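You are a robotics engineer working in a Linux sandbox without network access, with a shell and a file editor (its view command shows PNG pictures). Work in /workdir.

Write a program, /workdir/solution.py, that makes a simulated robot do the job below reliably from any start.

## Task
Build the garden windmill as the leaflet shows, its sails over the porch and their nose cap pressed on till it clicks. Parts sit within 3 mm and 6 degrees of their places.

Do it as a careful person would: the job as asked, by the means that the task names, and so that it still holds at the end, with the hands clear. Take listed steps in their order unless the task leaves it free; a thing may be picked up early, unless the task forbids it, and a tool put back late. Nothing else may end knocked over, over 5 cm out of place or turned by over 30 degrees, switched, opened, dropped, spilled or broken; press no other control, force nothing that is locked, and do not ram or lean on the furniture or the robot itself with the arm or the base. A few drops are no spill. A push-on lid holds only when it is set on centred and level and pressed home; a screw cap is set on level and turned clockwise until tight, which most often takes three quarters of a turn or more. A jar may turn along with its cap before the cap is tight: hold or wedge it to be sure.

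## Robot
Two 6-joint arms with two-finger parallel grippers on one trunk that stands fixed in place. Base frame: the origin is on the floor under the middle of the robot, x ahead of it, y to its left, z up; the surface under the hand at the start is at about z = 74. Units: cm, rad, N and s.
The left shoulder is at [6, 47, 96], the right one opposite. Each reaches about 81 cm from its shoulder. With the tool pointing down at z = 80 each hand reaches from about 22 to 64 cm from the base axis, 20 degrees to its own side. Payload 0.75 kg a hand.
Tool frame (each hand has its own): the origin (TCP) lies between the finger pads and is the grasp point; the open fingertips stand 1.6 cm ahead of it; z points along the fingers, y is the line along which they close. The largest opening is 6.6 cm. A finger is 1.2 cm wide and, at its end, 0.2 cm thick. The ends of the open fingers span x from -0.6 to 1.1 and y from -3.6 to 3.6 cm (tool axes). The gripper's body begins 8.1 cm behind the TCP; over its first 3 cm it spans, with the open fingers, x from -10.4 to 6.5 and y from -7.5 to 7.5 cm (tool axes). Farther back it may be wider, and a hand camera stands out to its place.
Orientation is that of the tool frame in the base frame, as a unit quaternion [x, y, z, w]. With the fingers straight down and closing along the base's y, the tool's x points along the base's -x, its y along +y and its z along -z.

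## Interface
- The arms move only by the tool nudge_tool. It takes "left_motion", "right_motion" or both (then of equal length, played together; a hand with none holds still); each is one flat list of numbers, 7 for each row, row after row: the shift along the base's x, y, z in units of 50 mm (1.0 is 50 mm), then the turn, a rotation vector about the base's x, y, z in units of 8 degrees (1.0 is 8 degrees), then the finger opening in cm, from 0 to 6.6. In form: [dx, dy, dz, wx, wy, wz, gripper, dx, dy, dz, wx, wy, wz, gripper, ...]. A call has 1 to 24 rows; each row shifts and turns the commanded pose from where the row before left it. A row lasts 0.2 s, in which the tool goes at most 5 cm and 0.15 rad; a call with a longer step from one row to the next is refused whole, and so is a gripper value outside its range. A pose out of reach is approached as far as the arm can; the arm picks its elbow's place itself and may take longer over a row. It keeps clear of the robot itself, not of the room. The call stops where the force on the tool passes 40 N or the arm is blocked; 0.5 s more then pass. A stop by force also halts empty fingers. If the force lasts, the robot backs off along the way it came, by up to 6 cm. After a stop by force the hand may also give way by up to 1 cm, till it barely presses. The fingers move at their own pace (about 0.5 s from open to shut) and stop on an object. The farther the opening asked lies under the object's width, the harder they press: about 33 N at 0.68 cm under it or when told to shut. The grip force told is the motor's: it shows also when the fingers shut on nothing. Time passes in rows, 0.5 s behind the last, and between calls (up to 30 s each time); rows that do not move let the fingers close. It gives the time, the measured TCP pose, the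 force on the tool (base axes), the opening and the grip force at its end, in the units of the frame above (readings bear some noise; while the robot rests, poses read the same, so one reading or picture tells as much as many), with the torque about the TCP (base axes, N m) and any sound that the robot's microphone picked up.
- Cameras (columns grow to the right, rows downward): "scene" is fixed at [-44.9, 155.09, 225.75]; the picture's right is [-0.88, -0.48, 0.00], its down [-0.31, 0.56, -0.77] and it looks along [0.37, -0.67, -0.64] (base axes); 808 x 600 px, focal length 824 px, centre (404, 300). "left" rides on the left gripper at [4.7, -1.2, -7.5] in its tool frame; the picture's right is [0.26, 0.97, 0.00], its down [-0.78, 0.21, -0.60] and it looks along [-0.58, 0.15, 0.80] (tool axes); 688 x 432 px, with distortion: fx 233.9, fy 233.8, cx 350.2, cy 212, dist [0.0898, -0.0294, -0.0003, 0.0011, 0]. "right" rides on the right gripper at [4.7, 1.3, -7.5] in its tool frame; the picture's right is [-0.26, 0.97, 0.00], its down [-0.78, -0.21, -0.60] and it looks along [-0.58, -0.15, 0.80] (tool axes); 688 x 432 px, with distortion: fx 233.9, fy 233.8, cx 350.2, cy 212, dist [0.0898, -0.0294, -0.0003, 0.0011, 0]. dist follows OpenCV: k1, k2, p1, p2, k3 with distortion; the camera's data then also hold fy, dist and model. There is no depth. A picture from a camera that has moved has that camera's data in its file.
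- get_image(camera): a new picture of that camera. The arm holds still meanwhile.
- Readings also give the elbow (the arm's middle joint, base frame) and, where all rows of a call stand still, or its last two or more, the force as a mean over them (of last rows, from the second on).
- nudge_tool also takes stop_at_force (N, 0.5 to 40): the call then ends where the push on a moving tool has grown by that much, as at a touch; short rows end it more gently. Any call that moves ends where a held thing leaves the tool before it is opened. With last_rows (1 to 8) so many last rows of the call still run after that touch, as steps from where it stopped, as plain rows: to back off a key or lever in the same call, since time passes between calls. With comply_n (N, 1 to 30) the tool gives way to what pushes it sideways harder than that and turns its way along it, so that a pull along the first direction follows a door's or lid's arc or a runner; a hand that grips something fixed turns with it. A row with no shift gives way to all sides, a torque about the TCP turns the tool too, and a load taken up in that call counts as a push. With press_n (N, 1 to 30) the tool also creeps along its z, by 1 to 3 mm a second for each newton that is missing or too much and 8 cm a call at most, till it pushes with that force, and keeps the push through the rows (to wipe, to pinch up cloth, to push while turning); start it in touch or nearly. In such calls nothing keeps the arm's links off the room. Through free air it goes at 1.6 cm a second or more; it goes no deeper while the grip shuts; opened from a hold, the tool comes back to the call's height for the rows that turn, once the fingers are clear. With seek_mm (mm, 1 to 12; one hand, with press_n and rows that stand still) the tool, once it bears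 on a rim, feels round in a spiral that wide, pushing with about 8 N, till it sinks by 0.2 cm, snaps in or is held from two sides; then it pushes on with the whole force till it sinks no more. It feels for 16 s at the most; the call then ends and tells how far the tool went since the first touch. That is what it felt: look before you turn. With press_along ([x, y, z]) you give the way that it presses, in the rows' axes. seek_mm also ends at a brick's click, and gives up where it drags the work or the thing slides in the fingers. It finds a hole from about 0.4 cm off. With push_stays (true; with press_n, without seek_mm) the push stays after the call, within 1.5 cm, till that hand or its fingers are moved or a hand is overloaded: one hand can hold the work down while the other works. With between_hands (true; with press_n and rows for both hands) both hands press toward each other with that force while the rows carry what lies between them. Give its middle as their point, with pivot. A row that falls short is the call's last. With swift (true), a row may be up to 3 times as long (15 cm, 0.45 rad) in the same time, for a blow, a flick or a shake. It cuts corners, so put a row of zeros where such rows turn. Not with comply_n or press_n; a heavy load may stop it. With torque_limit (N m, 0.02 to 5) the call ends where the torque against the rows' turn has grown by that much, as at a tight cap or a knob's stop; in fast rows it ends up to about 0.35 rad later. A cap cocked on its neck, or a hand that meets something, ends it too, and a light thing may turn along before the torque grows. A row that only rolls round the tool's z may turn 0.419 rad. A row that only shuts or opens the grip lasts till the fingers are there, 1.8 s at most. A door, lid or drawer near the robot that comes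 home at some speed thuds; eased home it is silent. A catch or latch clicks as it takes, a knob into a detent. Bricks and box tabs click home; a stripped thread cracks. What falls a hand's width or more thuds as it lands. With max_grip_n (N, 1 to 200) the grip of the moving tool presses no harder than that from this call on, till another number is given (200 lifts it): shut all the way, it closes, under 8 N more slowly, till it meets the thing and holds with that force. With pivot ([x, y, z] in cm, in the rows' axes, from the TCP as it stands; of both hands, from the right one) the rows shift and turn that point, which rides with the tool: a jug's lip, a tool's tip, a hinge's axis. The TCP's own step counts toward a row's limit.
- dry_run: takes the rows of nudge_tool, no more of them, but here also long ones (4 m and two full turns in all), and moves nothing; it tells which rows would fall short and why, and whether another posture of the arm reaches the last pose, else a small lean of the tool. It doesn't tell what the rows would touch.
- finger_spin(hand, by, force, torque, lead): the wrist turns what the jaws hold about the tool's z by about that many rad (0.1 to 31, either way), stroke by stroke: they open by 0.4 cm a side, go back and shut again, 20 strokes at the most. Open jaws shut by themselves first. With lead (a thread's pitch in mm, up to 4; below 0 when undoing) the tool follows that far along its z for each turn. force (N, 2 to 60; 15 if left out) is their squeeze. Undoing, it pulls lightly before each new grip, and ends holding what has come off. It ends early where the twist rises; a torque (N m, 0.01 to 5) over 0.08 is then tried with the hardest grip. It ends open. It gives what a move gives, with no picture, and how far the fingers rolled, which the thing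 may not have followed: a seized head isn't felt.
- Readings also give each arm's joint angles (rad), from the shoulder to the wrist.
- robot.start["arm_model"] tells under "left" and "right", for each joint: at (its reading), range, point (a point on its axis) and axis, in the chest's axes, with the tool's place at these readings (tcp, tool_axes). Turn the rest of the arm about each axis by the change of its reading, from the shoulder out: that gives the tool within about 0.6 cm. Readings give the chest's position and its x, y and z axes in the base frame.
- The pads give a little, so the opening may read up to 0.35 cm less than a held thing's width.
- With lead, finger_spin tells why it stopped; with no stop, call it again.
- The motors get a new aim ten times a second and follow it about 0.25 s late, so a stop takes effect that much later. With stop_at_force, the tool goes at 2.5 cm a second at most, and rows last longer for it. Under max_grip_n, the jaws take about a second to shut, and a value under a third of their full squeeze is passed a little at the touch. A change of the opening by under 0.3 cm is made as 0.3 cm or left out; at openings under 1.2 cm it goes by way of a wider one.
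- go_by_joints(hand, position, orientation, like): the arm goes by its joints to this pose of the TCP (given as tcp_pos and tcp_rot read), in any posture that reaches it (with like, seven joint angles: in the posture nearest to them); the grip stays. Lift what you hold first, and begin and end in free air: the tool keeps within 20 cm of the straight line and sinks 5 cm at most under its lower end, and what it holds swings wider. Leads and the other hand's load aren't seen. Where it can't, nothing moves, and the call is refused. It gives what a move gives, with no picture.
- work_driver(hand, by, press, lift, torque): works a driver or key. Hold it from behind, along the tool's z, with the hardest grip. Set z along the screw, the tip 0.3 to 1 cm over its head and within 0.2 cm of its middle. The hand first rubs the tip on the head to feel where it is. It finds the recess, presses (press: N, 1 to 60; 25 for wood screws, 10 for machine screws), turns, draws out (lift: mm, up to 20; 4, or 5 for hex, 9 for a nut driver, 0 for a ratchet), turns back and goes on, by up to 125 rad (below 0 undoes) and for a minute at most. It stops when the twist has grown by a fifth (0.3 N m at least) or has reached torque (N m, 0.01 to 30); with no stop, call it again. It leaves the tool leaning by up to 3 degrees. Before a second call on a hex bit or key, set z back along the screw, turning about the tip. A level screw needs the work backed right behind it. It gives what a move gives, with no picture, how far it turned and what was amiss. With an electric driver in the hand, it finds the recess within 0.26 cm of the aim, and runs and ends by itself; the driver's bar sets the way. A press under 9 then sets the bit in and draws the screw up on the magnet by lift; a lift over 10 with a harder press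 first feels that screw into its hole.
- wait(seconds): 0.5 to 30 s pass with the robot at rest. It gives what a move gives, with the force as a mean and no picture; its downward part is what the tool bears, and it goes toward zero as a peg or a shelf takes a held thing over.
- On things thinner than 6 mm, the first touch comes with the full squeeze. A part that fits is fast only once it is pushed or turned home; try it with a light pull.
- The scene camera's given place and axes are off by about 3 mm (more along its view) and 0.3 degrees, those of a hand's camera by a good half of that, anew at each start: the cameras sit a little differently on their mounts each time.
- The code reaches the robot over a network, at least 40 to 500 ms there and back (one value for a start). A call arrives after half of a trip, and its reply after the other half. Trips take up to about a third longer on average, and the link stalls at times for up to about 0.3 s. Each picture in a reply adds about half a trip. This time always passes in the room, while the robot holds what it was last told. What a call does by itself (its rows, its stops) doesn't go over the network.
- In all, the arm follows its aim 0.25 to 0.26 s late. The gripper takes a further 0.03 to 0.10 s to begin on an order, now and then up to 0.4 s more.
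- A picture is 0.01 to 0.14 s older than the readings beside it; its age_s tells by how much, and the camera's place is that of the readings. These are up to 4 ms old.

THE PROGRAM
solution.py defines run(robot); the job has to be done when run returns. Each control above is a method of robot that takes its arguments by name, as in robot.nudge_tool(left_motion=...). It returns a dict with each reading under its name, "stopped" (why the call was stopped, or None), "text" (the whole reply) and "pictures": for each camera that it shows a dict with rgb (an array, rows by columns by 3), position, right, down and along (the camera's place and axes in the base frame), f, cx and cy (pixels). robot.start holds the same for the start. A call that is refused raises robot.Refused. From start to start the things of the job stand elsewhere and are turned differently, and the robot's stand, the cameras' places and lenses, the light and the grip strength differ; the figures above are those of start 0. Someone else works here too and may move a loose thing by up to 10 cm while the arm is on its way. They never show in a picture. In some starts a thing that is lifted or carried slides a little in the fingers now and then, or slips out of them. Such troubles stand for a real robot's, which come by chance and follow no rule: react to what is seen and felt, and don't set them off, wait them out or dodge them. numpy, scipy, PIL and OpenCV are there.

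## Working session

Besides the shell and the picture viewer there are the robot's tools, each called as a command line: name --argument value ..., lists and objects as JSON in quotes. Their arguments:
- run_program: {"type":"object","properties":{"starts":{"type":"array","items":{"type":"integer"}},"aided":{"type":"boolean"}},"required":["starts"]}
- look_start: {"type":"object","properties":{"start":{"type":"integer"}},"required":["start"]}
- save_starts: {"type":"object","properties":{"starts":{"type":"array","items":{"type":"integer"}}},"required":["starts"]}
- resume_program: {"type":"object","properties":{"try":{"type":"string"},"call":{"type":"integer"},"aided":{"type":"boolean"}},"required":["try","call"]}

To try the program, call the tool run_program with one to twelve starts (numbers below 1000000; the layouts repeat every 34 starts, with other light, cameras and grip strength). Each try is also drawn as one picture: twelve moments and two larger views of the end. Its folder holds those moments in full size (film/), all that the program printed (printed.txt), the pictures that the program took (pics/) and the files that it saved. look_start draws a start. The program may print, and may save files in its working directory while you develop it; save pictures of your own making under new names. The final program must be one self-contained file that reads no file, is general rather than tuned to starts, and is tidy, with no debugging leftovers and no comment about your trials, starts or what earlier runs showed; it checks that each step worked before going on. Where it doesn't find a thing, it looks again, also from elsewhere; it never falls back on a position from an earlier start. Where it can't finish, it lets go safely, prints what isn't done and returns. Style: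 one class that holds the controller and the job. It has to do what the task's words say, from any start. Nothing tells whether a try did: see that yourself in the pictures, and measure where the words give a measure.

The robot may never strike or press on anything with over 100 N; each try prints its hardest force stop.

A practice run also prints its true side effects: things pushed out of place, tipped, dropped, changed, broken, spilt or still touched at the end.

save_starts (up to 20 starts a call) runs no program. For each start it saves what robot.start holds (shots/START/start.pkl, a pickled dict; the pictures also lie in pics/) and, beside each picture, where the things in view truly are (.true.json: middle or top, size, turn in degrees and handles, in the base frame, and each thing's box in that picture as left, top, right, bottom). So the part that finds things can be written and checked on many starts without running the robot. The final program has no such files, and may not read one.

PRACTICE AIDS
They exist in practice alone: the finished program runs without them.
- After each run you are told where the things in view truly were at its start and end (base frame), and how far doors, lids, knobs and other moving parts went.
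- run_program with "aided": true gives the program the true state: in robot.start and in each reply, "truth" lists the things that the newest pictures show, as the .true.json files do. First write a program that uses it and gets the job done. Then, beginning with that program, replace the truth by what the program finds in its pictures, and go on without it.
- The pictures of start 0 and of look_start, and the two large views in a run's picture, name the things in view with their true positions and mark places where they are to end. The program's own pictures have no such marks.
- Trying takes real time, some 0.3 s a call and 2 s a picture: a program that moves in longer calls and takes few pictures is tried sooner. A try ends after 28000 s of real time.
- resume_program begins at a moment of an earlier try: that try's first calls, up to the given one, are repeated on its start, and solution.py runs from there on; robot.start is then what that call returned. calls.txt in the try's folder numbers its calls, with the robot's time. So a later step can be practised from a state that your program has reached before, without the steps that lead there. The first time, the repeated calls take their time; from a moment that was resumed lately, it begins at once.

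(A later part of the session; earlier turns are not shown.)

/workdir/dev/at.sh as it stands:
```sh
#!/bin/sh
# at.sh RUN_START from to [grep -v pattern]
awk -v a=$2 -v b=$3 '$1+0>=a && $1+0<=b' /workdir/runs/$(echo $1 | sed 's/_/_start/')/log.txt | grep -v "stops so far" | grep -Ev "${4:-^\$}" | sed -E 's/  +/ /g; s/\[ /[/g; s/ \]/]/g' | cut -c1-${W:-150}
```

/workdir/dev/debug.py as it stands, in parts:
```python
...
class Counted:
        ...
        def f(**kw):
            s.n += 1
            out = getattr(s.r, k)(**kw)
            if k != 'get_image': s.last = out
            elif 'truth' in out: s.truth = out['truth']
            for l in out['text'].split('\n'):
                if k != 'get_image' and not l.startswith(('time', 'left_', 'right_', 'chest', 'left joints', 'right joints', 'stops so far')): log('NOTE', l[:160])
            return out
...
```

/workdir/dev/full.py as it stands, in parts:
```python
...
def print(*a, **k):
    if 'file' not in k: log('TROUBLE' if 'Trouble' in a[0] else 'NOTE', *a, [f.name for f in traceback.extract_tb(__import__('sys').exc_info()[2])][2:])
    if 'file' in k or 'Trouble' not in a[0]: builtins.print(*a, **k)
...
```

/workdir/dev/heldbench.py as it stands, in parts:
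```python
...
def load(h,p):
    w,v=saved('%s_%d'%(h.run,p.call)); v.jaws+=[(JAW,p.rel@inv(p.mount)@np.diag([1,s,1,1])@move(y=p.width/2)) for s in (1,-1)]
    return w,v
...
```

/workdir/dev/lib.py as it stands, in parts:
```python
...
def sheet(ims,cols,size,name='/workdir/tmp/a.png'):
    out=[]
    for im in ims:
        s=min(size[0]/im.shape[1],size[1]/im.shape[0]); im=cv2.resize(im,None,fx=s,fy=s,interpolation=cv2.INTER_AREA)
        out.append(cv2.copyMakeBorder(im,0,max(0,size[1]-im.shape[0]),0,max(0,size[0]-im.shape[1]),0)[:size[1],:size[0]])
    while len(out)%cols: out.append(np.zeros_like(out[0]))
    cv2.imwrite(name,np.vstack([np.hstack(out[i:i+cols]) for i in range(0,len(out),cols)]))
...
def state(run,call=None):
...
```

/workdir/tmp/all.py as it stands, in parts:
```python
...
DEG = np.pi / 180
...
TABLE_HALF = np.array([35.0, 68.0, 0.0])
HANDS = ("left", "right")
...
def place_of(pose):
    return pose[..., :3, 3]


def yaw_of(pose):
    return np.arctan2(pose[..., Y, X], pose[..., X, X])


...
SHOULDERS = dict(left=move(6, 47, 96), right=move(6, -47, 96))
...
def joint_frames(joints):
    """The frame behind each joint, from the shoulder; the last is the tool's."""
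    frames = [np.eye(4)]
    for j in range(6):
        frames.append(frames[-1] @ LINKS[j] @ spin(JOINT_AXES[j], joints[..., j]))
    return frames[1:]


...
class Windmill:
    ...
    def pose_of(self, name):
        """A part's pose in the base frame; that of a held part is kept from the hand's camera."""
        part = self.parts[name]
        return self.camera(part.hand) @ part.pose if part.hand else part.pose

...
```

```bash
cd /workdir && cat src/e_belief.py
```

```text
# ---------------------------------------------------------------- the job

def seat_on(base, pose, rim, lead=np.eye(4), aside=(0, 0), yields=False, hinge=None, drop=0, enough=0.25,
            play=(0.03, 0.03, 0.015, 0.002, 0.002, 0.016)):
    """A part's place on another.

    The part comes in against the z of `lead`, which are axes on it, from a start that may lie aside, and may first
    touch `rim` short of its place. A base that yields gives way to a light push, maybe by tipping about the x of
    `hinge`. The part goes the last `drop` by its own weight, and counts as in from `enough` on. `play` is how loosely
    it sits.
    """
    return Bag(on=base, pose=pose, rim=rim, lead=lead, start=np.r_[aside, rim + 2], yields=yields, hinge=hinge,
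               short=drop + 0.1 * yields, enough=enough, play=play)


def spot_at(pose):
    return seat_on(None, pose, 0.1, level_axes(pose), enough=0.45, play=(0.3, 0.3, 0.02, 0.002, 0.002, 0.05))


def finial_hole(base, pose):
    return seat_on(base, pose, 1.1, drop=0.3, enough=0.55, play=(0.05, 0.05, 0.03, 0.03, 0.03, 0.03))


STOREYS = ["large", "medium", "small"]
SAILS = ["cream", "red"]
FIXTURES = ["rack", "block", "leaflet"]
FITTINGS = ["porch", "finial"] + RAILINGS
STEPS = ["porch", "deck"] + RAILINGS + STOREYS + ["floor", "shaft", "roof", "cream", "red", "nose", "finial"]
SEATS = dict(
    porch=seat_on("foot", move(0, -5.775, 1.42), 0.5, aside=(0, -1.8), play=(0.05, 0.05, 0.015, 0.002, 0.002, 0.025)),
    deck=seat_on("foot", move(z=5.8), 1.4), large=seat_on("deck", move(z=1.8), 1.4),
    medium=seat_on("large", move(z=4.4), 1.4), small=seat_on("medium", move(z=4.2), 1.4),
    floor=seat_on("small", move(z=4.0), 1.4),
    shaft=seat_on("floor", move(0, 2.85, 2.6) @ spin(X, np.pi / 2), 0.8, move(0, -0.8, 3.5) @ spin(X, -np.pi / 2),
                  play=(0.05, 0.05, 0.02, 0.006, 0.01, 0.015)),
    roof=seat_on("floor", move(z=1.8), 1.6, play=(0.06, 0.06, 0.02, 0.003, 0.003, 0.012)),
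    cream=seat_on("shaft", move(z=7.6), 3.3, yields=True, play=(0.03, 0.03, 0.08, 0.03, 0.03, 0.03)),
    red=seat_on("shaft", upright(0, 0, 8.8, np.pi / 2), 2.1, yields=True, play=(0.03, 0.03, 0.08, 0.03, 0.03, 0.04)),
    finial=finial_hole("roof", move(0, -0.1, 3.0)),
    nose=seat_on("shaft", move(z=10.0), 0.9, yields=True, enough=0.45, play=(0.03, 0.03, 0.05, 0.02, 0.02, 0.02)),
    **{name: seat_on("deck", turn @ move(0, -7.7, 0.8), 0.77, yields=True, hinge=turn @ move(y=-4.8), enough=0.3,
                     play=(0.025, 0.025, 0.015, 0.02, 0.002, 0.008))
       for name, turn in zip(RAILINGS, spin(Z, np.arange(8) * np.pi / 4))})
HOLDERS = dict(
    shaft=seat_on("block", move(z=0.6), 2.6, play=(0.05, 0.05, 0.02, 0.025, 0.025, 0.03)),
    finial=finial_hole("block", move(0, -5.5, 0.9)),
    **{name: seat_on("rack", place, 0.7, play=(0.05, 0.03, 0.02, 0.01, 0.005, 0.01))
       for name, place in zip(RAILINGS, RACK_PLACES)})
LOOKALIKES = dict(foot=4, deck=2, porch=2, floor=2, roof=2, large=2, medium=2, small=2)
SEARCH_ORDER = ["red", "leaflet", "deck", "rack", "cream", "floor", *STOREYS, "roof", "block", "porch", "finial", "nose"]
OUTLOOKS = ((30, 13, -15, -5), (40, 13, -15, 4), (50, 14, -18, 17), (52, 38, -15, 15), (42, 42, -15, 3), (30, 42, -15, -5))
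YARD = solid_set([(lathe(12, (21, 0), (21, 9)), "slab")], 50)
SCRAPE = np.array([1, 1, 8])
DRAG = 8.0
PATIENCE = 12
FOUND = 0.25
SURE = 0.47
DETOUR = 2.0
STAND_OFF = 3.5
LIFT = 3.5
SLIP = (0.3, 0.03, 0.3, 0.03, 0.15, 0.02)
NUDGE = (0.5, 0.5, 0.02, 0.002, 0.002, 0.12)
TIP = (0.03, 0.05, 0.03, 0.1, 0.015, 0.005)
JOLT = (0.4, 0.4, 0.3, 0.08, 0.08, 0.1)

ARM_DOUBTS = dict(base=(0.35, 0.35, 0.35, 0.007, 0.007, 0.007), offsets=(0.015, 0.015, 0.015, 0.045, 0.04, 0.045),
                  mount=(0.17, 0.17, 0.35, 0.003, 0.003, 0.003), sway=(0.025, 0.025, 0.025, 0.002, 0.002, 0.002))
ON_TABLE = (1.5, 1.5, 0.02, 0.002, 0.002, 0.2)


class Windmill:
    """The controller and the job."""

    def __init__(self, robot):
        self.robot = robot
        self.random = np.random.default_rng(0)
        self.parts, self.arms, self.reversible, self.table = {}, {}, {}, None
        self.unsure, self.failures, self.reviewed, self.sited, self.snapped = [], [], None, False, False
        names = [(hand, kind) for hand in HANDS for kind in ARM_DOUBTS] + ["foot"] + STEPS + FIXTURES
        self.slots = {name: slice(6 * k, 6 * k + 6) for k, name in enumerate(names)}
        self.doubt = np.zeros((6 * len(names), 6 * len(names)))
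        for hand in HANDS:
            joints = np.delete(robot.start["arm_model"][hand]["at"], 2) * JOINT_SIGNS[hand]
            mount = inv(SHOULDERS[hand] @ joint_frames(joints)[-1]) @ camera_pose(robot.start["pictures"][hand])
            self.arms[hand] = Bag(base=SHOULDERS[hand], offsets=np.zeros(6), mount=mount, sway=np.eye(4),
                                  told_mount=mount, joints=joints, aim=joints, in_step=False, parked=False,
                                  opening=WIDEST, width=WIDEST, load=None, grip=None, origin=None, push=np.zeros(6))
        self.doubt_arms()

    # ------------------------------------------------------------ what is believed to be where

    def doubt_arms(self):
        for hand in HANDS:
            for kind, spread in ARM_DOUBTS.items():
                self.tie((hand, kind), np.diag(np.square(spread)))

    def tie(self, name, noise, source=None):
        """Makes the error of a state that of `source`, a linear map of all errors, plus noise."""
        slot = self.slots[name]
        source = np.zeros((6, len(self.doubt))) if source is None else source
        shared = source @ self.doubt
        self.doubt[slot], self.doubt[:, slot] = shared, shared.T
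        self.doubt[slot, slot] = shared @ source.T + noise

    def loosen(self, name, spread, axes=np.eye(4)):
        """Allows that a part, with what rests on it, has moved by about this much, in axes given from its own."""
        root = np.zeros((len(self.doubt), 6))
        for other in self.pile(name):
            root[self.slots[other]] = adjoint(inv(self.pose_of(other)) @ self.pose_of(name) @ axes) * spread
        self.doubt += root @ root.T

    def pile(self, name):
        """A part and all that rests on it."""
        return [name] + [top for other, part in self.parts.items() if part.on == name for top in self.pile(other)]

    def pass_to(self, name, hand):
        """Takes a part to ride with this hand from now on, or with none."""
        part, pose, motion = self.parts[name], self.pose_of(name), self.part_motion(name)
        self.arms[hand or part.hand].load = hand and name
        if hand:
            pose, motion = inv(self.camera(hand)) @ pose, motion - self.hand_motion(hand, pose)
            part.on = part.seat = None
        part.pose, part.hand = pose, hand
        self.tie(name, 0, motion)

    def enter(self, name, pose, spread, on=None, axes=np.eye(4)):
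        """Takes a part to be at this pose, resting on another part or else on the table."""
        source = adjoint(inv(pose) @ self.pose_of(on)) @ self.part_motion(on) if on else None
        self.parts[name] = Bag(model=MODELS[name], pose=pose, hand=None, on=on, seat=None)
        self.tie(name, 0, source)
        self.loosen(name, spread, axes)

    def set_down(self, name, pose, spread):
        """Takes a part to rest at about this pose, on the table or on or against a pair of sails that lies there."""
        corners = apply(pose, MODELS[name].corners)
        sole = corners[corners[:, Z] < corners[:, Z].min() + 0.05]
        on, level, heights = None, 0, np.array([0.39, 0.6, 1.2])
        for sails in self.parts.keys() & SAILS if name in ("finial", "nose") else ():
            probes = np.r_[sole.mean(0)[:2], TABLE - 0.1] + np.outer(heights, UP)
            away = distance_to(MODELS[sails].bulk, apply(inv(self.pose_of(sails)), probes))
            if away.min() < 1.5:
                on, level = sails, max(level, *heights * (away < 0.05))
        self.enter(name, shifted(pose, (TABLE + level - sole[:, Z].min()) * UP),
                   (spread, spread, 0.2 if on else 0.02, 0.002, 0.002, 0.08), axes=inv(pose) @ move(*sole.mean(0)))
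        self.parts[name].on = on

    def chain(self, name):
        """A part and those that bear it, as far as they sit in seats."""
        return [name] + (self.chain(self.parts[name].on) if self.parts[name].seat else [])

    def seat(self, name, seat):
        """Takes a part to sit in a seat, as loosely as that lets it."""
        self.enter(name, self.seat_pose(seat), seat.play, seat.on, seat.lead)
        self.parts[name].seat = seat

    def mounted(self, name):
        return name in self.parts and self.parts[name].seat is SEATS.get(name, False)

    def settle(self):
        """Takes the parts of the mill to have sunk back into their seats after a touch, where their play lets them lie."""
        seats = {name: self.parts[name].seat for name in self.pile("foot") if self.parts[name].seat}
        offs = [self.off_seat(name, seat) * (1, 1, 0, 0, 0, 1) for name, seat in seats.items()]
        for (name, seat), off in zip(seats.items(), offs):
            self.seat(name, seat)
            self.parts[name].pose = self.entry(seat) @ twist(np.clip(off / seat.play, -1.5, 1.5) * seat.play) @ inv(seat.lead)

    def allow_lean(self, seat):
        """Allows that the parts under a seat have given way a little to a push."""
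        for base in self.chain(seat.on):
            self.loosen(base, (0.02, 0.02, 0.04, 0.01, 0.01, 0.007))

    def seat_pose(self, seat):
        return self.pose_of(seat.on) @ seat.pose if seat.on else seat.pose

    def entry(self, seat):
        """Axes at the end of a part's way into a seat; z points back along that way."""
        return self.seat_pose(seat) @ seat.lead

    def off_seat(self, name, seat):
        """The twist by which a part lies off a seat, in the axes of its entry."""
        return untwist(inv(self.entry(seat)) @ self.pose_of(name) @ seat.lead)

    def entered(self, name, seat):
        """Whether a part is at least part of the way into a seat."""
        off = self.off_seat(name, seat)
        return length(off[:2]) < 0.5 and length(off[3:]) < 0.2 and -0.5 < off[Z] < seat.rim + 0.4

    def upset_of(self, name):
        """The part at the bottom of those that bear this one, and how it may have been disturbed."""
        base = self.chain(name)[-1]
        return {base: (JOLT if self.parts[base].on else NUDGE, level_axes(self.pose_of(base)))}

    def set_joints(self, hand, joints):
        """Notes a new posture; the part of the arm's error that depends on posture fades with the change."""
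        arm, slot = self.arms[hand], self.slots[hand, "sway"]
        kept = np.exp(-length(joints - arm.joints) / 0.6)
        arm.joints, arm.sway = joints, twist(kept * untwist(arm.sway))
        self.tie((hand, "sway"), (1 - kept ** 2) * np.diag(np.square(ARM_DOUBTS["sway"])),
                 kept * np.eye(len(self.doubt))[slot])

    def tool(self, hand, joints=None):
        arm = self.arms[hand]
        return arm.base @ joint_frames((arm.joints if joints is None else joints) + arm.offsets)[-1] @ arm.sway

    def camera(self, hand, joints=None):
        return self.tool(hand, joints) @ self.arms[hand].mount

    def joints_for(self, hand, tool):
        arm = self.arms[hand]
        return solve_joints(inv(arm.base) @ tool @ inv(arm.sway)) - arm.offsets

    def pose_of(self, name):
        """A part's pose in the base frame; that of a held part is kept from the hand's camera."""
        part = self.parts[name]
        return self.camera(part.hand) @ part.pose if part.hand else part.pose

    def hand_motion(self, hand, pose):
        """How all errors move a pose that rides with the hand's camera, in that pose's axes."""
        arm, motion, into = self.arms[hand], np.zeros((6, len(self.doubt))), inv(pose)
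        for kind, axes in (("base", arm.base), ("sway", self.tool(hand)), ("mount", self.camera(hand))):
            motion[:, self.slots[hand, kind]] = adjoint(into @ axes)
        motion[:, self.slots[hand, "offsets"]] = joint_motion(arm.joints + arm.offsets, inv(arm.base) @ pose)
        return motion

    def part_motion(self, name):
        """How all errors move a part, in its own axes."""
        hand = self.parts[name].hand
        motion = self.hand_motion(hand, self.pose_of(name)) if hand else np.zeros((6, len(self.doubt)))
        motion[:, self.slots[name]] = np.eye(6)
        return motion

    def correct(self, motion, information, pull):
        """The Kalman update for evidence about the twist that `motion` maps the errors to."""
        shared = self.doubt @ motion.T
        gain = shared @ inv(np.eye(len(motion)) + information @ motion @ shared)
        self.doubt -= gain @ information @ shared.T
        self.doubt = (self.doubt + self.doubt.T) / 2
        steps = (gain @ pull).reshape(-1, 6)
        for name, step, change in zip(self.slots, steps, twist(steps)):
            if name in self.parts:
                self.parts[name].pose = self.parts[name].pose @ change
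            elif isinstance(name, tuple):
                arm, kind = vars(self.arms[name[0]]), name[1]
                arm[kind] = arm[kind] + step if kind == "offsets" else arm[kind] @ change

    # ------------------------------------------------------------ seeing

    def snap(self, hand):
        """A new picture from a hand's camera, with the fingers masked."""
        arm = self.arms[hand]
        view = develop(self.robot.get_image(camera=hand)["pictures"][hand])
        self.set_joints(hand, solve_joints(inv(SHOULDERS[hand]) @ view.pose @ inv(arm.told_mount)))
        view.hand, view.joints, view.pose, view.whole = hand, arm.joints, self.camera(hand), view.free.copy()
        view.jaws, arm.view = self.jaws(view.pose), view
        for corners in (FINGER, KNUCKLE):
            for jaw in np.split(jaw_points(corners, arm.width), 2):
                blank_out(view, view.free, apply(inv(arm.mount), jaw), 5)
        return view

    def jaws(self, camera):
        """All four fingers as bodies, in a camera's axes."""
        return [(JAW, inv(camera) @ self.tool(hand) @ np.diag([1, side, 1, 1]) @ move(y=arm.width / 2))
                for hand, arm in self.arms.items() for side in (1, -1)]

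    def recall(self, view):
        """Puts the belief about an arm into the posture in which it took this picture."""
        self.set_joints(view.hand, view.joints)
        view.pose = self.camera(view.hand)

    def scene(self, view, thing, pose, but=None):
        """A thing at this pose and, behind it in the list, the parts that may overlap it in the picture."""
        into = inv(view.pose)
        bodies = [(thing, into @ pose)]
        bodies += [(part.model, into @ self.pose_of(name)) for name, part in self.parts.items() if name != but]
        bodies += view.jaws
        boxes = [project(view, apply(at, solids.corners)) for solids, at in bodies]
        return [body for body, corners in zip(bodies, boxes)
                if (corners.min(0) <= boxes[0].max(0)).all() and (corners.max(0) >= boxes[0].min(0)).all()]

    def scene_of(self, view, name):
        return self.scene(view, MODELS[name], self.pose_of(name), name)

    def observe(self, view, name, guess=None, upset=None):
        """Fits a part to a picture and, if it is found there, learns from it. Gives the fit or None.

        An upset is a spread and axes by which the part may have moved; it counts if the picture clearly says so.
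        """
        view.pose, pose = self.camera(view.hand), self.pose_of(name)
        if self.parts[name].hand == view.hand:
            view = changed(view, free=view.whole)
        motion = self.part_motion(name) - self.hand_motion(view.hand, pose)
        noise = self.fit_noise(view, self.parts[name].model, pose)
        spread, bodies = motion @ self.doubt @ motion.T + noise, self.scene_of(view, name)
        if guess is None:
            fit = fit_body(view, bodies, spread, self.random)
        else:
            fit = fit_body(view, [(self.parts[name].model, guess)], 100 * noise, self.random)
            fit.pull += fit.information @ untwist(inv(pose) @ view.pose @ guess)
        moved, least = 0, 1.3 * support(fit) + 0.7 if fit else 0
        for scale in (0.3, 1, 1) if upset else ():
            root = adjoint(upset[1]) * upset[0] * scale
            other = fit_body(view, bodies, spread + root @ root.T, self.random)
            if other and other.quality > 0.29 and support(other) > least:
                fit, moved, least = other, scale, 1.1 * support(other)
        part = self.parts[name]
        if upset and (part.hand or part.on) and fit and fit.quality <= FOUND:
            jump = far_fit(view, bodies, spread, upset, 2 * support(fit) + 10, self.random)
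            if jump is not None:
                self.trace("jump", name, untwist(inv(upset[1]) @ jump @ upset[1]))
                part.pose = part.pose @ jump
                self.loosen(name, np.multiply(upset[0], 2), inv(jump) @ upset[1])
                return self.observe(view, name)
        if moved:
            self.trace("upset", name, moved, fit.step, support(fit))
            self.loosen(name, np.multiply(upset[0], moved), upset[1])
        if fit:
            fit.found = fit.quality > FOUND
            if fit.found:
                damping = inv(np.eye(6) + fit.information @ noise)
                self.correct(motion, damping @ fit.information, damping @ fit.pull)
        return fit

    def look(self, hand, **upsets):
        """Takes a picture and learns from every part in it, the largest first and those that may have moved last."""
        view, ranks = self.snap(hand), {}
        for name, part in self.parts.items():
            points = apply(inv(view.pose) @ self.pose_of(name), part.model.bulk.points)
            pixels = project(view, points)
            pixels = pixels[lookup(view.whole if part.hand else view.free, pixels) > 0]
            if len(pixels) > 2 and name != "leaflet" and length(points).min() < 45:
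                ranks[name] = bool(upsets.keys() & self.chain(name)), name not in upsets, -length(np.ptp(pixels, axis=0))
        view.fits = {name: self.observe(view, name, upset=upsets.get(name)) for name in sorted(ranks, key=ranks.get)}
        view.found = [name for name, fit in view.fits.items() if fit and fit.found]
        return view

    def pin(self, motion, off, spread):
        """Learns that a twist, believed to be `off`, is in fact nil within this spread."""
        information = np.diag(np.power(spread, -2.0))
        self.correct(motion, information, -information @ off)

    @staticmethod
    def fit_noise(view, thing, pose):
        """The error that a fit keeps however many edges it has, from blur and flaws of the model."""
        sight = place_of(inv(pose) @ view.pose) - thing.middle
        across = 0.004 + 0.1 * length(sight) / view.f
        noise = np.diag(np.repeat([across ** 2, (0.001 + 0.7 * across / thing.radius) ** 2], 3))
        noise[:3, :3] += np.outer(sight, sight) * (0.7 * across / thing.radius) ** 2
        return adjoint(move(*thing.middle)) @ noise @ adjoint(move(*thing.middle)).T

    def mark_claimed(self, views, under=()):
        """Marks what known parts account for; those named as `under` count as ground to stand on."""
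        for view in views:
            view.pose, view.unclaimed, view.ground = self.camera(view.hand, view.joints), view.free.copy(), view.wood.copy()
            for name, part in self.parts.items():
                mask = np.ones_like(view.free) if name in under else view.unclaimed
                for corners, _ in part.model.bulk.shapes:
                    blank_out(view, mask, apply(inv(view.pose) @ self.pose_of(name), corners), 1)
                for paint in np.unique(part.model.paints, axis=0) if name in under else ():
                    like = likeness(view, view.tone[mask == 0], paint, np.float32(1))
                    view.ground[mask == 0] = np.maximum(view.ground[mask == 0], like)

    def on_table(self, points, margin=0.5):
        return (np.abs(apply(inv(self.table), points)) < TABLE_HALF - margin)[..., :2].all(-1)

    def locate(self, views, thing, allowed, rests=(np.eye(4),), slack=1.5):
        """The best place for a thing by colours and edges, or None if there is no good one."""
        best = None
        for rest in rests:
            for rank, found in enumerate(search(views, thing, rest, self.random, allowed)):
                if rank >= (4 if best and best.merit > SURE else 10):
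                    break
                root = adjoint(inv(rest)) * (0.3, 0.3, 0.15, 0.01, 0.01, 0.02 + 0.2 / thing.radius) * slack
                fits = [fit_body(view, self.scene(view, thing, found.pose), root @ root.T, self.random)
                        for view in found.views if found.score > 0.01]
                found.fits, found.rest = [fit for fit in fits if fit], rest
                if found.fits:
                    counts = np.array([len(fit.weights) for fit in found.fits])
                    found.quality = counts @ [fit.quality for fit in found.fits] / (20 + counts.sum())
                    found.merit = found.quality + 0.5 * found.score
                    self.trace("cand", thing.key, place_of(found.pose)[:2], yaw_of(found.pose) / DEG, found.score, found.quality, rest[Z, Z])
                    if found.merit > (best.merit if best else 0.27):
                        best = found
        if best:
            step = max(best.fits, key=lambda fit: fit.quality * fit.weights.sum()).step
            best.pose = standing(stance_of(best.pose @ twist(step) @ inv(best.rest))) @ best.rest
        return best

    def learn_from(self, views, names):
        """Learns from pictures of a round that the arms have just ended."""
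        for view in views:
            self.recall(view)
            for name in names:
                self.observe(view, name)
        for view in views:
            self.recall(self.arms[view.hand].view)

    def face_right_way(self, views, name):
        """Turns the belief about a nearly symmetric part the way the colours say, and notes if they leave doubt."""
        turns = LOOKALIKES[name]
        ways, misses = spin(Z, np.arange(turns) * 2 * np.pi / (turns * MODELS[name].turns)), 0
        for view in views:
            view.pose = self.camera(view.hand, view.joints)
            (thing, pose), *others = self.scene_of(view, name)
            misses += mismatches(view, [[(thing, pose @ way)] + others for way in ways], apply(pose, thing.corners))
        self.relabel(name, ways[misses.argmin()])
        self.reversible[name] = np.diff(np.sort(misses))[0] < 90
        self.trace("facing", name, misses - misses.min())

    def relabel(self, name, turn):
        """Gives a part new axes, as where a turn leaves it the same."""
        self.parts[name].pose = self.parts[name].pose @ turn
        self.tie(name, 0, adjoint(inv(turn)) @ np.eye(len(self.doubt))[self.slots[name]])

    def anchor_cameras(self, views):
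        """Finds the foot with each hand's camera, which sets the arms' geometry roughly right."""
        self.mark_claimed(views)
        sightings = []
        for hand in HANDS:
            finds = [self.locate([view], MODELS["foot"], ahead, slack=3) for view in views if view.hand == hand]
            found = max(filter(None, finds), key=lambda found: found.merit * len(found.fits[0].weights) ** 0.3)
            sightings.append((found.views[0], inv(found.views[0].pose) @ found.pose))
        pose = sightings[0][0].pose @ sightings[0][1]
        for _ in range(2):
            self.doubt_arms()
            self.enter("foot", standing(stance_of(pose)), np.multiply(ON_TABLE, (4, 4, 1, 1, 1, 1)))
            for view, seen in sightings:
                self.recall(view)
                quarters = round((yaw_of(pose) - yaw_of(view.pose @ seen)) / (np.pi / 2))
                self.observe(view, "foot", seen @ spin(Z, quarters * np.pi / 2))
            self.learn_from(views, ["foot"])
            pose = self.pose_of("foot")
        self.mark_claimed(views)
        self.table = find_table(views)

    def discover(self, views, name, allowed):
        """Looks for a thing in the pictures and enters it anew, with whatever sits on it."""
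        seats = {other: seat for other, seat in HOLDERS.items() if seat.on == name and other != "finial"}
        known = dict(self.parts)
        if name in known:
            seats = {other: known[other].seat for other in self.pile(name)[1:] if self.chain(other)[-1] == name}
        self.parts = {other: part for other, part in known.items() if other not in (name, *seats)}
        self.mark_claimed(views, under=SAILS if name in ("finial", "nose") else ())
        found = self.locate(views, laden(name, seats), allowed, [np.eye(4), *TOPPLED.get(name, [])],
                            6 if name == "leaflet" else 1.5)
        self.parts = known
        if found:
            self.set_down(name, found.pose, 3 if name == "leaflet" else 0.3)
            if name in LOOKALIKES and not seats:
                self.face_right_way(found.views, name)
            for other, seat in seats.items():
                self.seat(other, seat)
            self.learn_from(found.views, [name, *seats])
        return found

    def trace(self, *what):
        pass
```

```bash
cd /workdir && cat dev/ed.py; cat dev/mock.py | head -80; cat dev/mockall.sh; W=170 dev/at.sh 041_87 1030 1075 look | head -60
```

```text
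import re
def sub(f,old,new,count=1):
    p='/workdir/src/'+f+'.py' if '/' not in f else f; s=open(p).read()
    assert old in s, (f,old[:70])
    open(p,'w').write(s.replace(old,new) if count==0 else s.replace(old,new,count))
def put(f,new,after=None):
    """replace (or insert after `after`) each def in `new`"""
    p='/workdir/src/'+f+'.py'; s=open(p).read()
    ind=re.match(r'\n*( *)',new).group(1)
    def span(name):
        m=re.search(r'^(%s@\w+\n)?%sdef %s\(.*?(?=^%s\S|^\S|\Z)'%(ind,ind,name,ind),s,re.S|re.M)
        return m and m.span()
    for m in re.finditer(r'^(?:%s@\w+\n)?%sdef (\w+)\(.*?(?=^%s\S|\Z)'%(ind,ind,ind),new,re.S|re.M):
        name=m.group(1); body=m.group(0).rstrip()+('\n\n' if ind else '\n\n\n'); sp=span(name)
        if sp: s=s[:sp[0]]+body+s[sp[1]:]
        else:
            e=span(after)[1] if after else len(s); s=s[:e]+body+s[e:]
        after=name
    open(p,'w').write(s)
def drop(f,name,ind='    '):
    p='/workdir/src/'+f+'.py'; s=open(p).read()
    m=re.search(r'^(%s@\w+\n)?%sdef %s\(.*?(?=^%s\S|^\S|\Z)'%(ind,ind,name,ind),s,re.S|re.M)
    open(p,'w').write(s[:m.start()]+s[m.end():])
"""mock.py LAYOUT... : runs solution.py's run() on a kinematic stand-in, no vision, no physics"""
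import os; os.environ.setdefault('OPENBLAS_NUM_THREADS','1')
import sys,pickle,glob,time
L=pickle.load(open('/workdir/tmp/layouts.pkl','rb'))
def go(s):
    d='/workdir/runs/mock_start%d'%s; os.makedirs(d,exist_ok=True); os.chdir(d)
    for f in glob.glob('*'): os.remove(f)
    G={}; exec(compile(open('/workdir/solution.py').read(),'/workdir/solution.py','exec'),G); globals().update({k:v for k,v in G.items() if k not in('L','go','print')})
    W=G['Windmill']; start=pickle.load(open(f'/workdir/shots/{s}/start.pkl','rb')); box=Bag(grip=None,n=0,seat=None)
    class Robot:
        class Refused(Exception): pass
        def __init__(r):
            r.start=start; r.q={h:np.delete(start['arm_model'][h]['at'],2)*JOINT_SIGNS[h] for h in HANDS}; r.aim=dict(r.q); r.w=dict.fromkeys(HANDS,6.6)
        def to(r,h,aim):
            r.aim[h]=aim
            for _ in range(4): q=r.q[h]; r.q[h]=np.clip(q,aim-(box.w.aims(h,q,1)-q),aim-(box.w.aims(h,q,-1)-q))
        def reply(r):
            box.n+=1; o=dict(stopped=None,text='click' if length(box.w.arms['left'].push[:3])>15 else 'time')
            for h in HANDS: o.update({h+'_joint angles':np.insert(r.q[h]*JOINT_SIGNS[h],2,0),h+'_tcp_pos':place_of(SHOULDERS[h]@joint_frames(r.q[h])[-1]),h+'_grip_width':r.w[h],h+'_wrist_force':[0]*3,h+'_moment':[0]*3})
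            return o
        def nudge_tool(r,**k):
            for h in HANDS:
                rows=np.reshape(k.get(h+'_motion',[]),(-1,7)); assert len(rows)<=24
                for row in rows:
                    assert length(row[:3])<=1 and length(row[3:6])*8*DEG<=.15 and 0<=row[6]<=6.6,row
                    p=joint_frames(r.aim[h])[-1]; p[:3,3]+=row[:3]*5; p[:3,:3]=Rotation.from_rotvec(row[3:6]*8*DEG).as_matrix()@p[:3,:3]
                    r.to(h,solve_joints(p)); r.w[h]=row[6] or (r.w[h] if box.w.arms[h].load else box.grip.width-.1)
            return r.reply()
        def go_by_joints(r,hand,like,**k):
            q0=r.q[hand]; r.to(hand,np.delete(like,2)*JOINT_SIGNS[hand]); w=box.w
            if box.seat:
                z0,z1=[(inv(w.entry(box.seat))@w.tool(hand,q)@w.hold(hand)@box.seat.lead)[Z,3] for q in (q0,r.q[hand])]
                if z1<0: r.q[hand]=q0+(r.q[hand]-q0)*max(z0,0)/(max(z0,0)-z1)
            return r.reply()
        def wait(r,**k): return r.reply()
    def take_stock(w):
        box.w=w; P,w.table=L[s]
        for n,(p,on) in P.items(): w.enter(n,p,[.05]*3+[.005]*3); w.parts[n].on=on
        if 'nose' not in P: w.enter('nose',upright(30,-30,TABLE,0),[.05]*6)
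        for n in RAILINGS+['shaft']: w.parts[n].seat=HOLDERS[n]
        for h in HANDS: w.arms[h].view=develop(start['pictures'][h]); w.arms[h].view.hand=h
    def look(w,hand,**k): box.n+=1; G['R'].n+=1; return Bag(found=list(w.parts),fits={},pose=w.camera(hand))
    reach=W.reach_for
    def reach_for(w,name,hand,grip,*a): box.grip=grip; return reach(w,name,hand,grip,*a)
    low=W.lower
    def lower(w,hand,seat,*a):
        box.seat=seat
        try: return low(w,hand,seat,*a)
        finally: box.seat=None
    W.lower=lower
    W.take_stock,W.look,W.reach_for=take_stock,look,reach_for
    import io,contextlib
    t=time.time()
    with contextlib.redirect_stdout(io.StringIO()): G['run'](Robot())
    pass; text=open('log.txt').read()
    print(s,'calls',box.n,'%.0fs'%(time.time()-t),'carries',text.count(' plan '),'slides',text.count(' slide '),'missing',[n for n in STEPS if not box.w.mounted(n)][-4:],[l[:170] for l in text.split('\n') if 'FAIL' in l or 'TROUBLE' in l or 'Error' in l][:2],text.count('TROUBLE'),flush=True)
for s in sys.argv[1:]: go(int(s))
#!/bin/sh
# mockall.sh [layouts]: two at a time
cd /workdir; [ $# = 0 ] && set -- $(seq 0 33)
echo "$@" | tr ' ' '\n' | xargs -P 2 -n 1 timeout 900 python dev/mock.py 2>&1 | grep -v '\^\^' | cut -c1-420 > tmp/mock.txt; sort -n tmp/mock.txt
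1030 press 12.00 0.04 [0.03 -0.02 0.06] [0.01 -0.06 0.] 13.89
1031 NOTE heard: snap
1031 press 14.00 0.15 [0.07 0.01 0.02] [-0. -0.13 -0.01] 16.57
1032 press 8.00 0.15 [0.05 0. 0.01] [-0.01 -0.15 -0.01] 14.77
1033 press 2.00 0.18 [0.04 0.08 0.06] [-0.02 -0.1 0.] 6.94
1034 press 0.00 0.18 [0.03 0.11 0.09] [-0.01 -0.07 0.] 8.09
1043 left nose True [0.03 0.01 -0.03 0.01 0.01 0.]
1043 ===== finial cpu 181
1043 plan finial to roof skew 0.00 right 2.39 1.40 -0.87
1047 NOTE the right forearm leant on something, up to 33 N
1047 NOTE stopped in row 10 (right hand): the arm was blocked; the commanded pose is now the measured one
1047 TROUBLE Trouble with the finial: the move was cut short (stopped in row 10 (right hand): the arm was blocked; the commanded pose is now the measured one). ['advance'
1052 review finial 2
1052 ===== finial cpu 182
1052 plan finial to roof skew 0.00 right 2.61 1.40 -0.87
1053 NOTE the right forearm leant on something, up to 18 N
1053 NOTE stopped in row 20 (right hand): the arm was blocked; the commanded pose is now the measured one
1053 TROUBLE Trouble with the finial: the move was cut short (stopped in row 20 (right hand): the arm was blocked; the commanded pose is now the measured one). ['advance'
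1058 review finial 2
1058 ===== finial cpu 182
1058 plan finial to roof skew 0.00 right 3.35 1.40 -0.87
1059 NOTE the right forearm leant on something, up to 10 N
1059 NOTE stopped in row 8 (right hand): the arm was blocked; the commanded pose is now the measured one
1059 TROUBLE Trouble with the finial: the move was cut short (stopped in row 8 (right hand): the arm was blocked; the commanded pose is now the measured one). ['advance',
1061 NOTE the right forearm leant on something, up to 22 N
1061 NOTE stopped in row 4 (right hand): the arm was blocked; the commanded pose is now the measured one
1061 TROUBLE Trouble with the finial: the move was cut short (stopped in row 4 (right hand): the arm was blocked; the commanded pose is now the measured one). ['review', 
1066 review finial 2
1066 ===== finial cpu 183
1066 plan finial to roof skew 0.00 right 3.48 1.40 -0.87
1067 NOTE the right forearm leant on something, up to 13 N
1067 NOTE stopped in row 22 (right hand): the arm was blocked; the commanded pose is now the measured one
1067 TROUBLE Trouble with the finial: the move was cut short (stopped in row 22 (right hand): the arm was blocked; the commanded pose is now the measured one). ['advance'
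1072 review finial 2
1072 ===== finial cpu 184
1072 plan finial to roof skew 0.00 right 4.40 1.40 -0.87
1073 NOTE the right forearm leant on something, up to 10 N
1075 NOTE the right forearm leant on something, up to 10 N
```

```bash
cd /workdir && grep -l "leant" runs/0[34]*/log.txt | while read f; do echo $f $(grep -c leant $f) $(grep leant $f | sed 's/.*up to //' | sort -n | tail -1); done; sed -n '1040,1080p' runs/041_start87/calls.txt | cut -c1-260; cat dev/lib.py | head -60
```

```text
runs/041_start87/log.txt 8 33 N
1040 1311.9 s nudge_tool
1041 1312.9 s nudge_tool
1042 1313.1 s get_image
1043 1313.6 s get_image
1044 1317.6 s nudge_tool
1045 1323.1 s nudge_tool
1046 1328.7 s nudge_tool
1047 1331.3 s nudge_tool
1048 1332.4 s go_by_joints
1049 1335.2 s nudge_tool
1050 1335.4 s get_image
1051 1338.9 s nudge_tool
1052 1339.1 s get_image
1053 1344.0 s nudge_tool
1054 1345.0 s go_by_joints
1055 1348.7 s nudge_tool
1056 1348.8 s get_image
1057 1352.8 s nudge_tool
1058 1352.9 s get_image
1059 1355.7 s nudge_tool
1060 1356.7 s go_by_joints
1061 1358.1 s nudge_tool
1062 1359.2 s go_by_joints
1063 1361.4 s nudge_tool
1064 1361.6 s get_image
1065 1365.5 s nudge_tool
1066 1365.7 s get_image
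1067 1371.1 s nudge_tool
1068 1372.1 s go_by_joints
1069 1375.3 s nudge_tool
1070 1375.5 s get_image
1071 1378.5 s nudge_tool
1072 1378.6 s get_image
1073 1380.8 s nudge_tool
1074 1380.9 s get_image
1075 1382.0 s nudge_tool
1076 1383.7 s nudge_tool
1077 1384.5 s go_by_joints
1078 1384.7 s get_image
1079 1385.8 s nudge_tool
1080 1388.1 s nudge_tool
import os
os.environ.setdefault('OPENBLAS_NUM_THREADS','1')
import glob,pickle,time,sys,json
exec(compile(''.join(open(f).read() for f in sorted(glob.glob(os.environ.get('SRC','/workdir/src')+'/*.py'))),'/workdir/tmp/all.py','exec'))
open('/workdir/tmp/all.py','w').write(''.join(open(f).read() for f in sorted(glob.glob(os.environ.get('SRC','/workdir/src')+'/*.py'))))
np.set_printoptions(precision=2,suppress=True,linewidth=200)
def sdir(s): return glob.glob(f'/workdir/runs/01[567]_start{s}')[0]
def sheet(ims,cols,size,name='/workdir/tmp/a.png'):
    out=[]
    for im in ims:
        s=min(size[0]/im.shape[1],size[1]/im.shape[0]); im=cv2.resize(im,None,fx=s,fy=s,interpolation=cv2.INTER_AREA)
        out.append(cv2.copyMakeBorder(im,0,max(0,size[1]-im.shape[0]),0,max(0,size[0]-im.shape[1]),0)[:size[1],:size[0]])
    while len(out)%cols: out.append(np.zeros_like(out[0]))
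    cv2.imwrite(name,np.vstack([np.hstack(out[i:i+cols]) for i in range(0,len(out),cols)]))
def draw(rgb,pts,box=None,scale=2,label=''):
    """pts: list of (pixels, weights)"""
    if box is None: box=np.array([0,0,rgb.shape[1],rgb.shape[0]])
    box=np.array(box)
    im=cv2.resize(rgb[box[1]:box[3],box[0]:box[2],::-1],None,fx=scale,fy=scale,interpolation=cv2.INTER_CUBIC)
    for uv,w in pts:
        for i,p in enumerate((uv-box[:2]+.5)*scale-.5):
            cv2.circle(im,tuple(int(round(v*16)) for v in p),16,(255,255,0) if w is None or w[i]>0.25 else (255,0,255),-1,cv2.LINE_AA,4)
    cv2.putText(im,label,(4,18),0,.6,(0,255,0),2)
    return im
TRUE={'windmill foot':'foot','porch':'porch','stage deck':'deck','white railing':'railing','large thatched storey':'large','medium thatched storey':'medium','small thatched storey':'small','green cap floor':'floor','windshaft':'shaft','cap roof':'roof','cream sail pair':'cream','red sail pair':'red','red finial':'finial','yellow nose cap':'nose','nose cap':'nose'}
class Fake:
    def __init__(s,n):
        s.start=pickle.load(open(f'/workdir/shots/{n}/start.pkl','rb')); s.k={'left':0,'right':0}; s.n=n; s.truth={}
    def get_image(s,camera):
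        r=pickle.load(open(f'{sdir(s.n)}/{camera}{s.k[camera]}.pkl','rb')); s.k[camera]+=1
        for t in r['truth']:
            s.truth[TRUE.get(t['name'],t['name'])]=upright(*t['centre'][:2],t['foot_top_z'][0],t['yaw']*DEG)
            if t['name'] not in TRUE: s.other=t
        return r
def overlay(w,v,scale=2,box=None,label='',names=None):
    pts=[]; v.pose=w.camera(v.hand,v.joints)
    for n in names or w.parts:
        e=visible_edges(v,w.scene_of(v,n))
        if len(e.pixels)>3: pts.append((e.pixels,edge_strength(v,e,1).max(1)))
    return draw(v.rgb,pts,box,scale,label)
def state(run,call=None):
    d='/workdir/runs/'+run.replace('_','_start'); f=d+'/state%04d.pkl'%call if call else sorted(glob.glob(d+'/state*.pkl'))[-1]
    w=Windmill.__new__(Windmill); n,d=pickle.load(open(f,'rb')); vars(w).update(d)
    w.failures = getattr(w, 'failures', [])
    for a in w.arms.values(): a.push = np.resize(a.push, 6)
    for n, p in w.parts.items():
        if hasattr(p, 'seated'): p.seat = 'SEATS' if p.seated else 'HOLDERS' if p.on in FIXTURES else None; del p.seated
        p.model, p.seat = MODELS[n], p.seat and (SEATS[p.seat[1]] if isinstance(p.seat, tuple) else globals()[p.seat][n])
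    return w
def why(w,st,show=10):
    names=[next((n for n,m in MODELS.items() if m.bulk is o[0]),'?') for o in st.obstacles]
    for i in np.argsort(st.table.ravel())[:show]:
        h,k,g=np.unravel_index(i,st.table.shape); G=st.thing.grips[g]; hand=HANDS[h]
        if np.isinf(st.table[h,k,g]): break
        Q=w.joints_for(hand,drawn_back(st.tools[k,g],st.out,np.array([0,.4,1])[:,None]*STAND_OFF))
        c={n:w.clearance(hand,Q,hand_balls(G.opening),o,True).min() for n,o in [('-',[]),('self',[(st.thing.bulk,st.poses[k])])]+[(n,[o]) for n,o in zip(names,st.obstacles)]}
        n=min(c,key=c.get); print(hand,k,'w',G.width,'tilt',round(np.arcsin(G.pose[Z,X])/DEG),'cost %.2f'%st.table[h,k,g],n,round(c[n],2),Q[0])
def saved(f):
    """a view and a stand-in belief from a saved look"""
    if '/' not in f: r,c=f.rsplit('_',1); f='/workdir/runs/%s/v%04d.pkl'%(r.replace('_','_start'),int(c))
```

View /workdir/runs/041_start87/film.png

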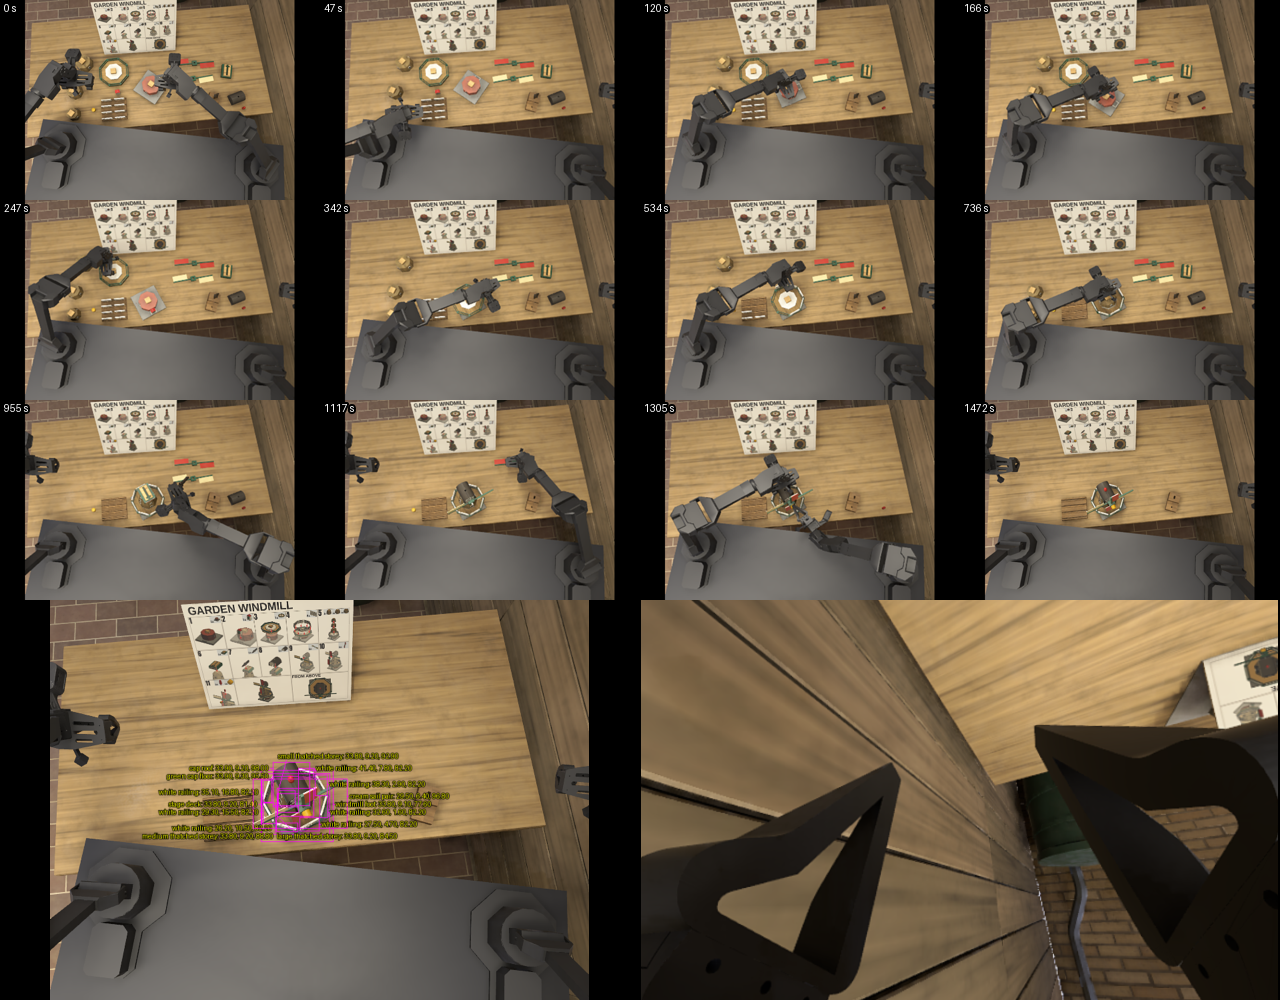

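```bash
cd /workdir && ls runs/041_start87/state1* && cat > tmp/q.py <<'E'
exec(open('/workdir/dev/lib.py').read())
w=state('041_87',1043)
print(place_of(w.pose_of('finial')),place_of(w.pose_of('foot')),place_of(w.pose_of('block')),w.pose_of('leaflet'))
print(w.table, TABLE_HALF)
for c in (1050,1052,1056,1058,1064,1066,1070,1072,1074,1078):
    d=pickle.load(open('/workdir/runs/041_start87/v%04d.pkl'%c,'rb')); q=d['arm'].joints
    F=[SHOULDERS['right']@f for f in joint_frames(q)]
    print(c,q,'elbow',place_of(F[2]),'wrist',place_of(F[3]),'tcp',place_of(F[5]))
E
python tmp/q.py; W=170 dev/at.sh 041_87 1072 1100 look | head -30
```

```text
runs/041_start87/state1043.pkl
runs/041_start87/state1052.pkl
runs/041_start87/state1058.pkl
runs/041_start87/state1066.pkl
runs/041_start87/state1072.pkl
runs/041_start87/state1135.pkl
[ 34.92 -44.37  74.  ] [33.3   8.33 74.03] [ 39.15 -27.84  74.02] [[ 0.17  0.99 -0.   63.44]
 [-0.99  0.17 -0.   16.36]
 [-0.    0.    1.   74.06]
 [ 0.    0.    0.    1.  ]]
[[ 0.98 -0.19  0.   55.7 ]
 [ 0.19  0.98  0.   12.  ]
 [ 0.    0.    1.   74.  ]
 [ 0.    0.    0.    1.  ]] [35. 68.  0.]
1050 [ 0.03  0.37  1.99  0.18  1.06 -2.32] elbow [ 22.52 -46.59 121.74] wrist [ 43.55 -46.06 100.34] tcp [ 38.11 -43.13  81.35]
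1052 [ 0.45  0.6   1.8  -0.35  1.31 -0.9 ] elbow [ 25.75 -37.53 117.35] wrist [ 43.88 -28.83  95.09] tcp [ 37.84 -39.13  79.08]
1056 [ 0.12  0.18  2.28  0.05  0.65 -1.1 ] elbow [ 17.04 -45.69 124.49] wrist [ 35.98 -43.44 101.33] tcp [ 36.76 -42.79  81.39]
1058 [-0.16  0.59  1.78  0.37  1.36 -2.76] elbow [ 27.44 -50.5  117.53] wrist [ 48.09 -53.86  96.02] tcp [ 39.21 -45.21  80.36]
1064 [-0.11  0.29  2.13  0.38  0.91 -2.43] elbow [ 20.32 -48.61 122.98] wrist [ 39.84 -50.81 100.31] tcp [ 37.47 -44.59  81.48]
1066 [ 0.56  0.52  1.98 -0.51  1.16 -0.99] elbow [ 23.09 -36.35 119.02] wrist [ 38.32 -26.87  94.97] tcp [ 36.13 -38.71  79.04]
1070 [ 0.18  0.38  1.98 -0.03  1.08 -2.73] elbow [ 22.39 -44.09 121.66] wrist [ 43.12 -40.41 100.28] tcp [ 37.44 -41.97  81.2 ]
1072 [-0.27  0.52  1.92  0.53  1.23 -2.64] elbow [ 25.42 -52.44 118.99] wrist [ 43.95 -57.63  95.97] tcp [ 38.57 -46.31  80.42]
1074 [-0.42  0.67  1.93  0.76  1.39 -2.73] elbow [ 27.32 -56.43 115.8 ] wrist [ 41.42 -62.66  90.06] tcp [ 37.45 -46.11  79.61]
1078 [-0.39  0.75  1.96  0.81  1.31 -2.78] elbow [ 28.87 -56.49 113.95] wrist [ 40.59 -61.36  86.77] tcp [ 36.79 -44.74  76.37]
1072 review finial 2
1072 ===== finial cpu 184
1072 plan finial to roof skew 0.00 right 4.40 1.40 -0.87
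1073 NOTE the right forearm leant on something, up to 10 N
1075 NOTE the right forearm leant on something, up to 10 N
1076 NOTE the right forearm leant on something, up to 8 N
1078 at grip [0.06 -0.12 0.01 -0. 0. -0.]
1081 held 1.22 [-0.07 0.02 -0.05 -0.01 0.01 0.]
1088 hover [0. 0. 1.35] [0.04 -0.01 1.28 0. -0.01 0.] [-0.01 0.02 0.05]
1089 lower [0.01 -0. 1.23 0.01 -0. 0.] [0. 0. 0.]
1090 lower [-0.04 0.01 0.23 -0. 0. 0.] [0. 0. 0.]
1096 left finial True [0.02 0.03 -0.02 -0. 0. -0.01]
```

```bash
cd /workdir && cat > tmp/q.py <<'E'
exec(open('/workdir/dev/lib.py').read())
L=pickle.load(open('/workdir/tmp/layouts.pkl','rb'))
ims=[]
for s in range(34):
    T=L[s][1]
    print(s,place_of(T)[:2],round(yaw_of(T)/DEG),[round(place_of(inv(T)@SHOULDERS[h])[1]) for h in HANDS],'parts y',np.round([f(place_of(inv(T)@p)[1] for p,_ in L[s][0].values()) for f in (min,max)]))
for s in (0,19,5,27):
    st=pickle.load(open(f'/workdir/shots/{s}/start.pkl','rb')); ims.append(st['pictures']['scene']['rgb'][...,::-1])
sheet(ims,2,(600,446))
E
python tmp/q.py
```

```text
0 [57.6  0.7] 3 [49, -45] parts y [-43.  40.]
1 [61.  0.] 14 [59, -33] parts y [-44.  44.]
2 [58.   4.1] 12 [52, -40] parts y [-47.  47.]
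3 [ 61.7 -15. ] -9 [53, -40] parts y [-44.  44.]
4 [58.4 -4.5] -4 [48, -46] parts y [-47.  50.]
5 [56.9  4.9] 10 [50, -43] parts y [-44.  50.]
6 [ 63.2 -10.9] -14 [42, -49] parts y [-40.  41.]
7 [54.2  3.4] 3 [46, -47] parts y [-43.  49.]
8 [63.6  3.4] 0 [44, -50] parts y [-43.  41.]
9 [55.8  4.9] 13 [52, -39] parts y [-54.  51.]
10 [ 55.4 -15. ] -10 [52, -40] parts y [-44.  48.]
11 [ 59.9 -15.8] -9 [54, -39] parts y [-42.  49.]
12 [59.5  0.4] 10 [56, -37] parts y [-39.  45.]
13 [56.1 -4.1] -7 [45, -49] parts y [-52.  41.]
14 [61.4 -7.5] -11 [43, -49] parts y [-44.  46.]
15 [56.9 -0.4] -5 [43, -51] parts y [-41.  51.]
16 [59.9 -9.8] -11 [45, -47] parts y [-41.  47.]
17 [60.2 -7.1] -2 [52, -42] parts y [-53.  49.]
18 [59.9 -2.3] 11 [59, -33] parts y [-45.  37.]
19 [56.1 12. ] 11 [44, -48] parts y [-51.  42.]
20 [53.5  1.5] 4 [49, -45] parts y [-37.  51.]
21 [55.7 -4.9] 6 [57, -37] parts y [-33.  50.]
22 [ 63.3 -11.7] -13 [44, -47] parts y [-41.  44.]
23 [54.2  1.1] 2 [47, -47] parts y [-41.  48.]
24 [ 60.2 -12.4] 10 [68, -24] parts y [-44.  41.]
25 [64.  -4.5] 9 [60, -32] parts y [-39.  47.]
26 [62.1  2.6] 7 [51, -43] parts y [-44.  51.]
27 [61.8 -3. ] 3 [52, -41] parts y [-49.  45.]
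28 [56.5 -5.3] 1 [53, -41] parts y [-40.  36.]
29 [ 62.1 -12.4] -2 [58, -36] parts y [-44.  39.]
30 [ 56.5 -12.8] -12 [48, -44] parts y [-45.  46.]
31 [59.1 -6.4] -2 [51, -43] parts y [-36.  45.]
32 [58.4  4.9] 8 [49, -44] parts y [-43.  48.]
33 [58.  -0.4] 11 [57, -36] parts y [-40.  44.]
```

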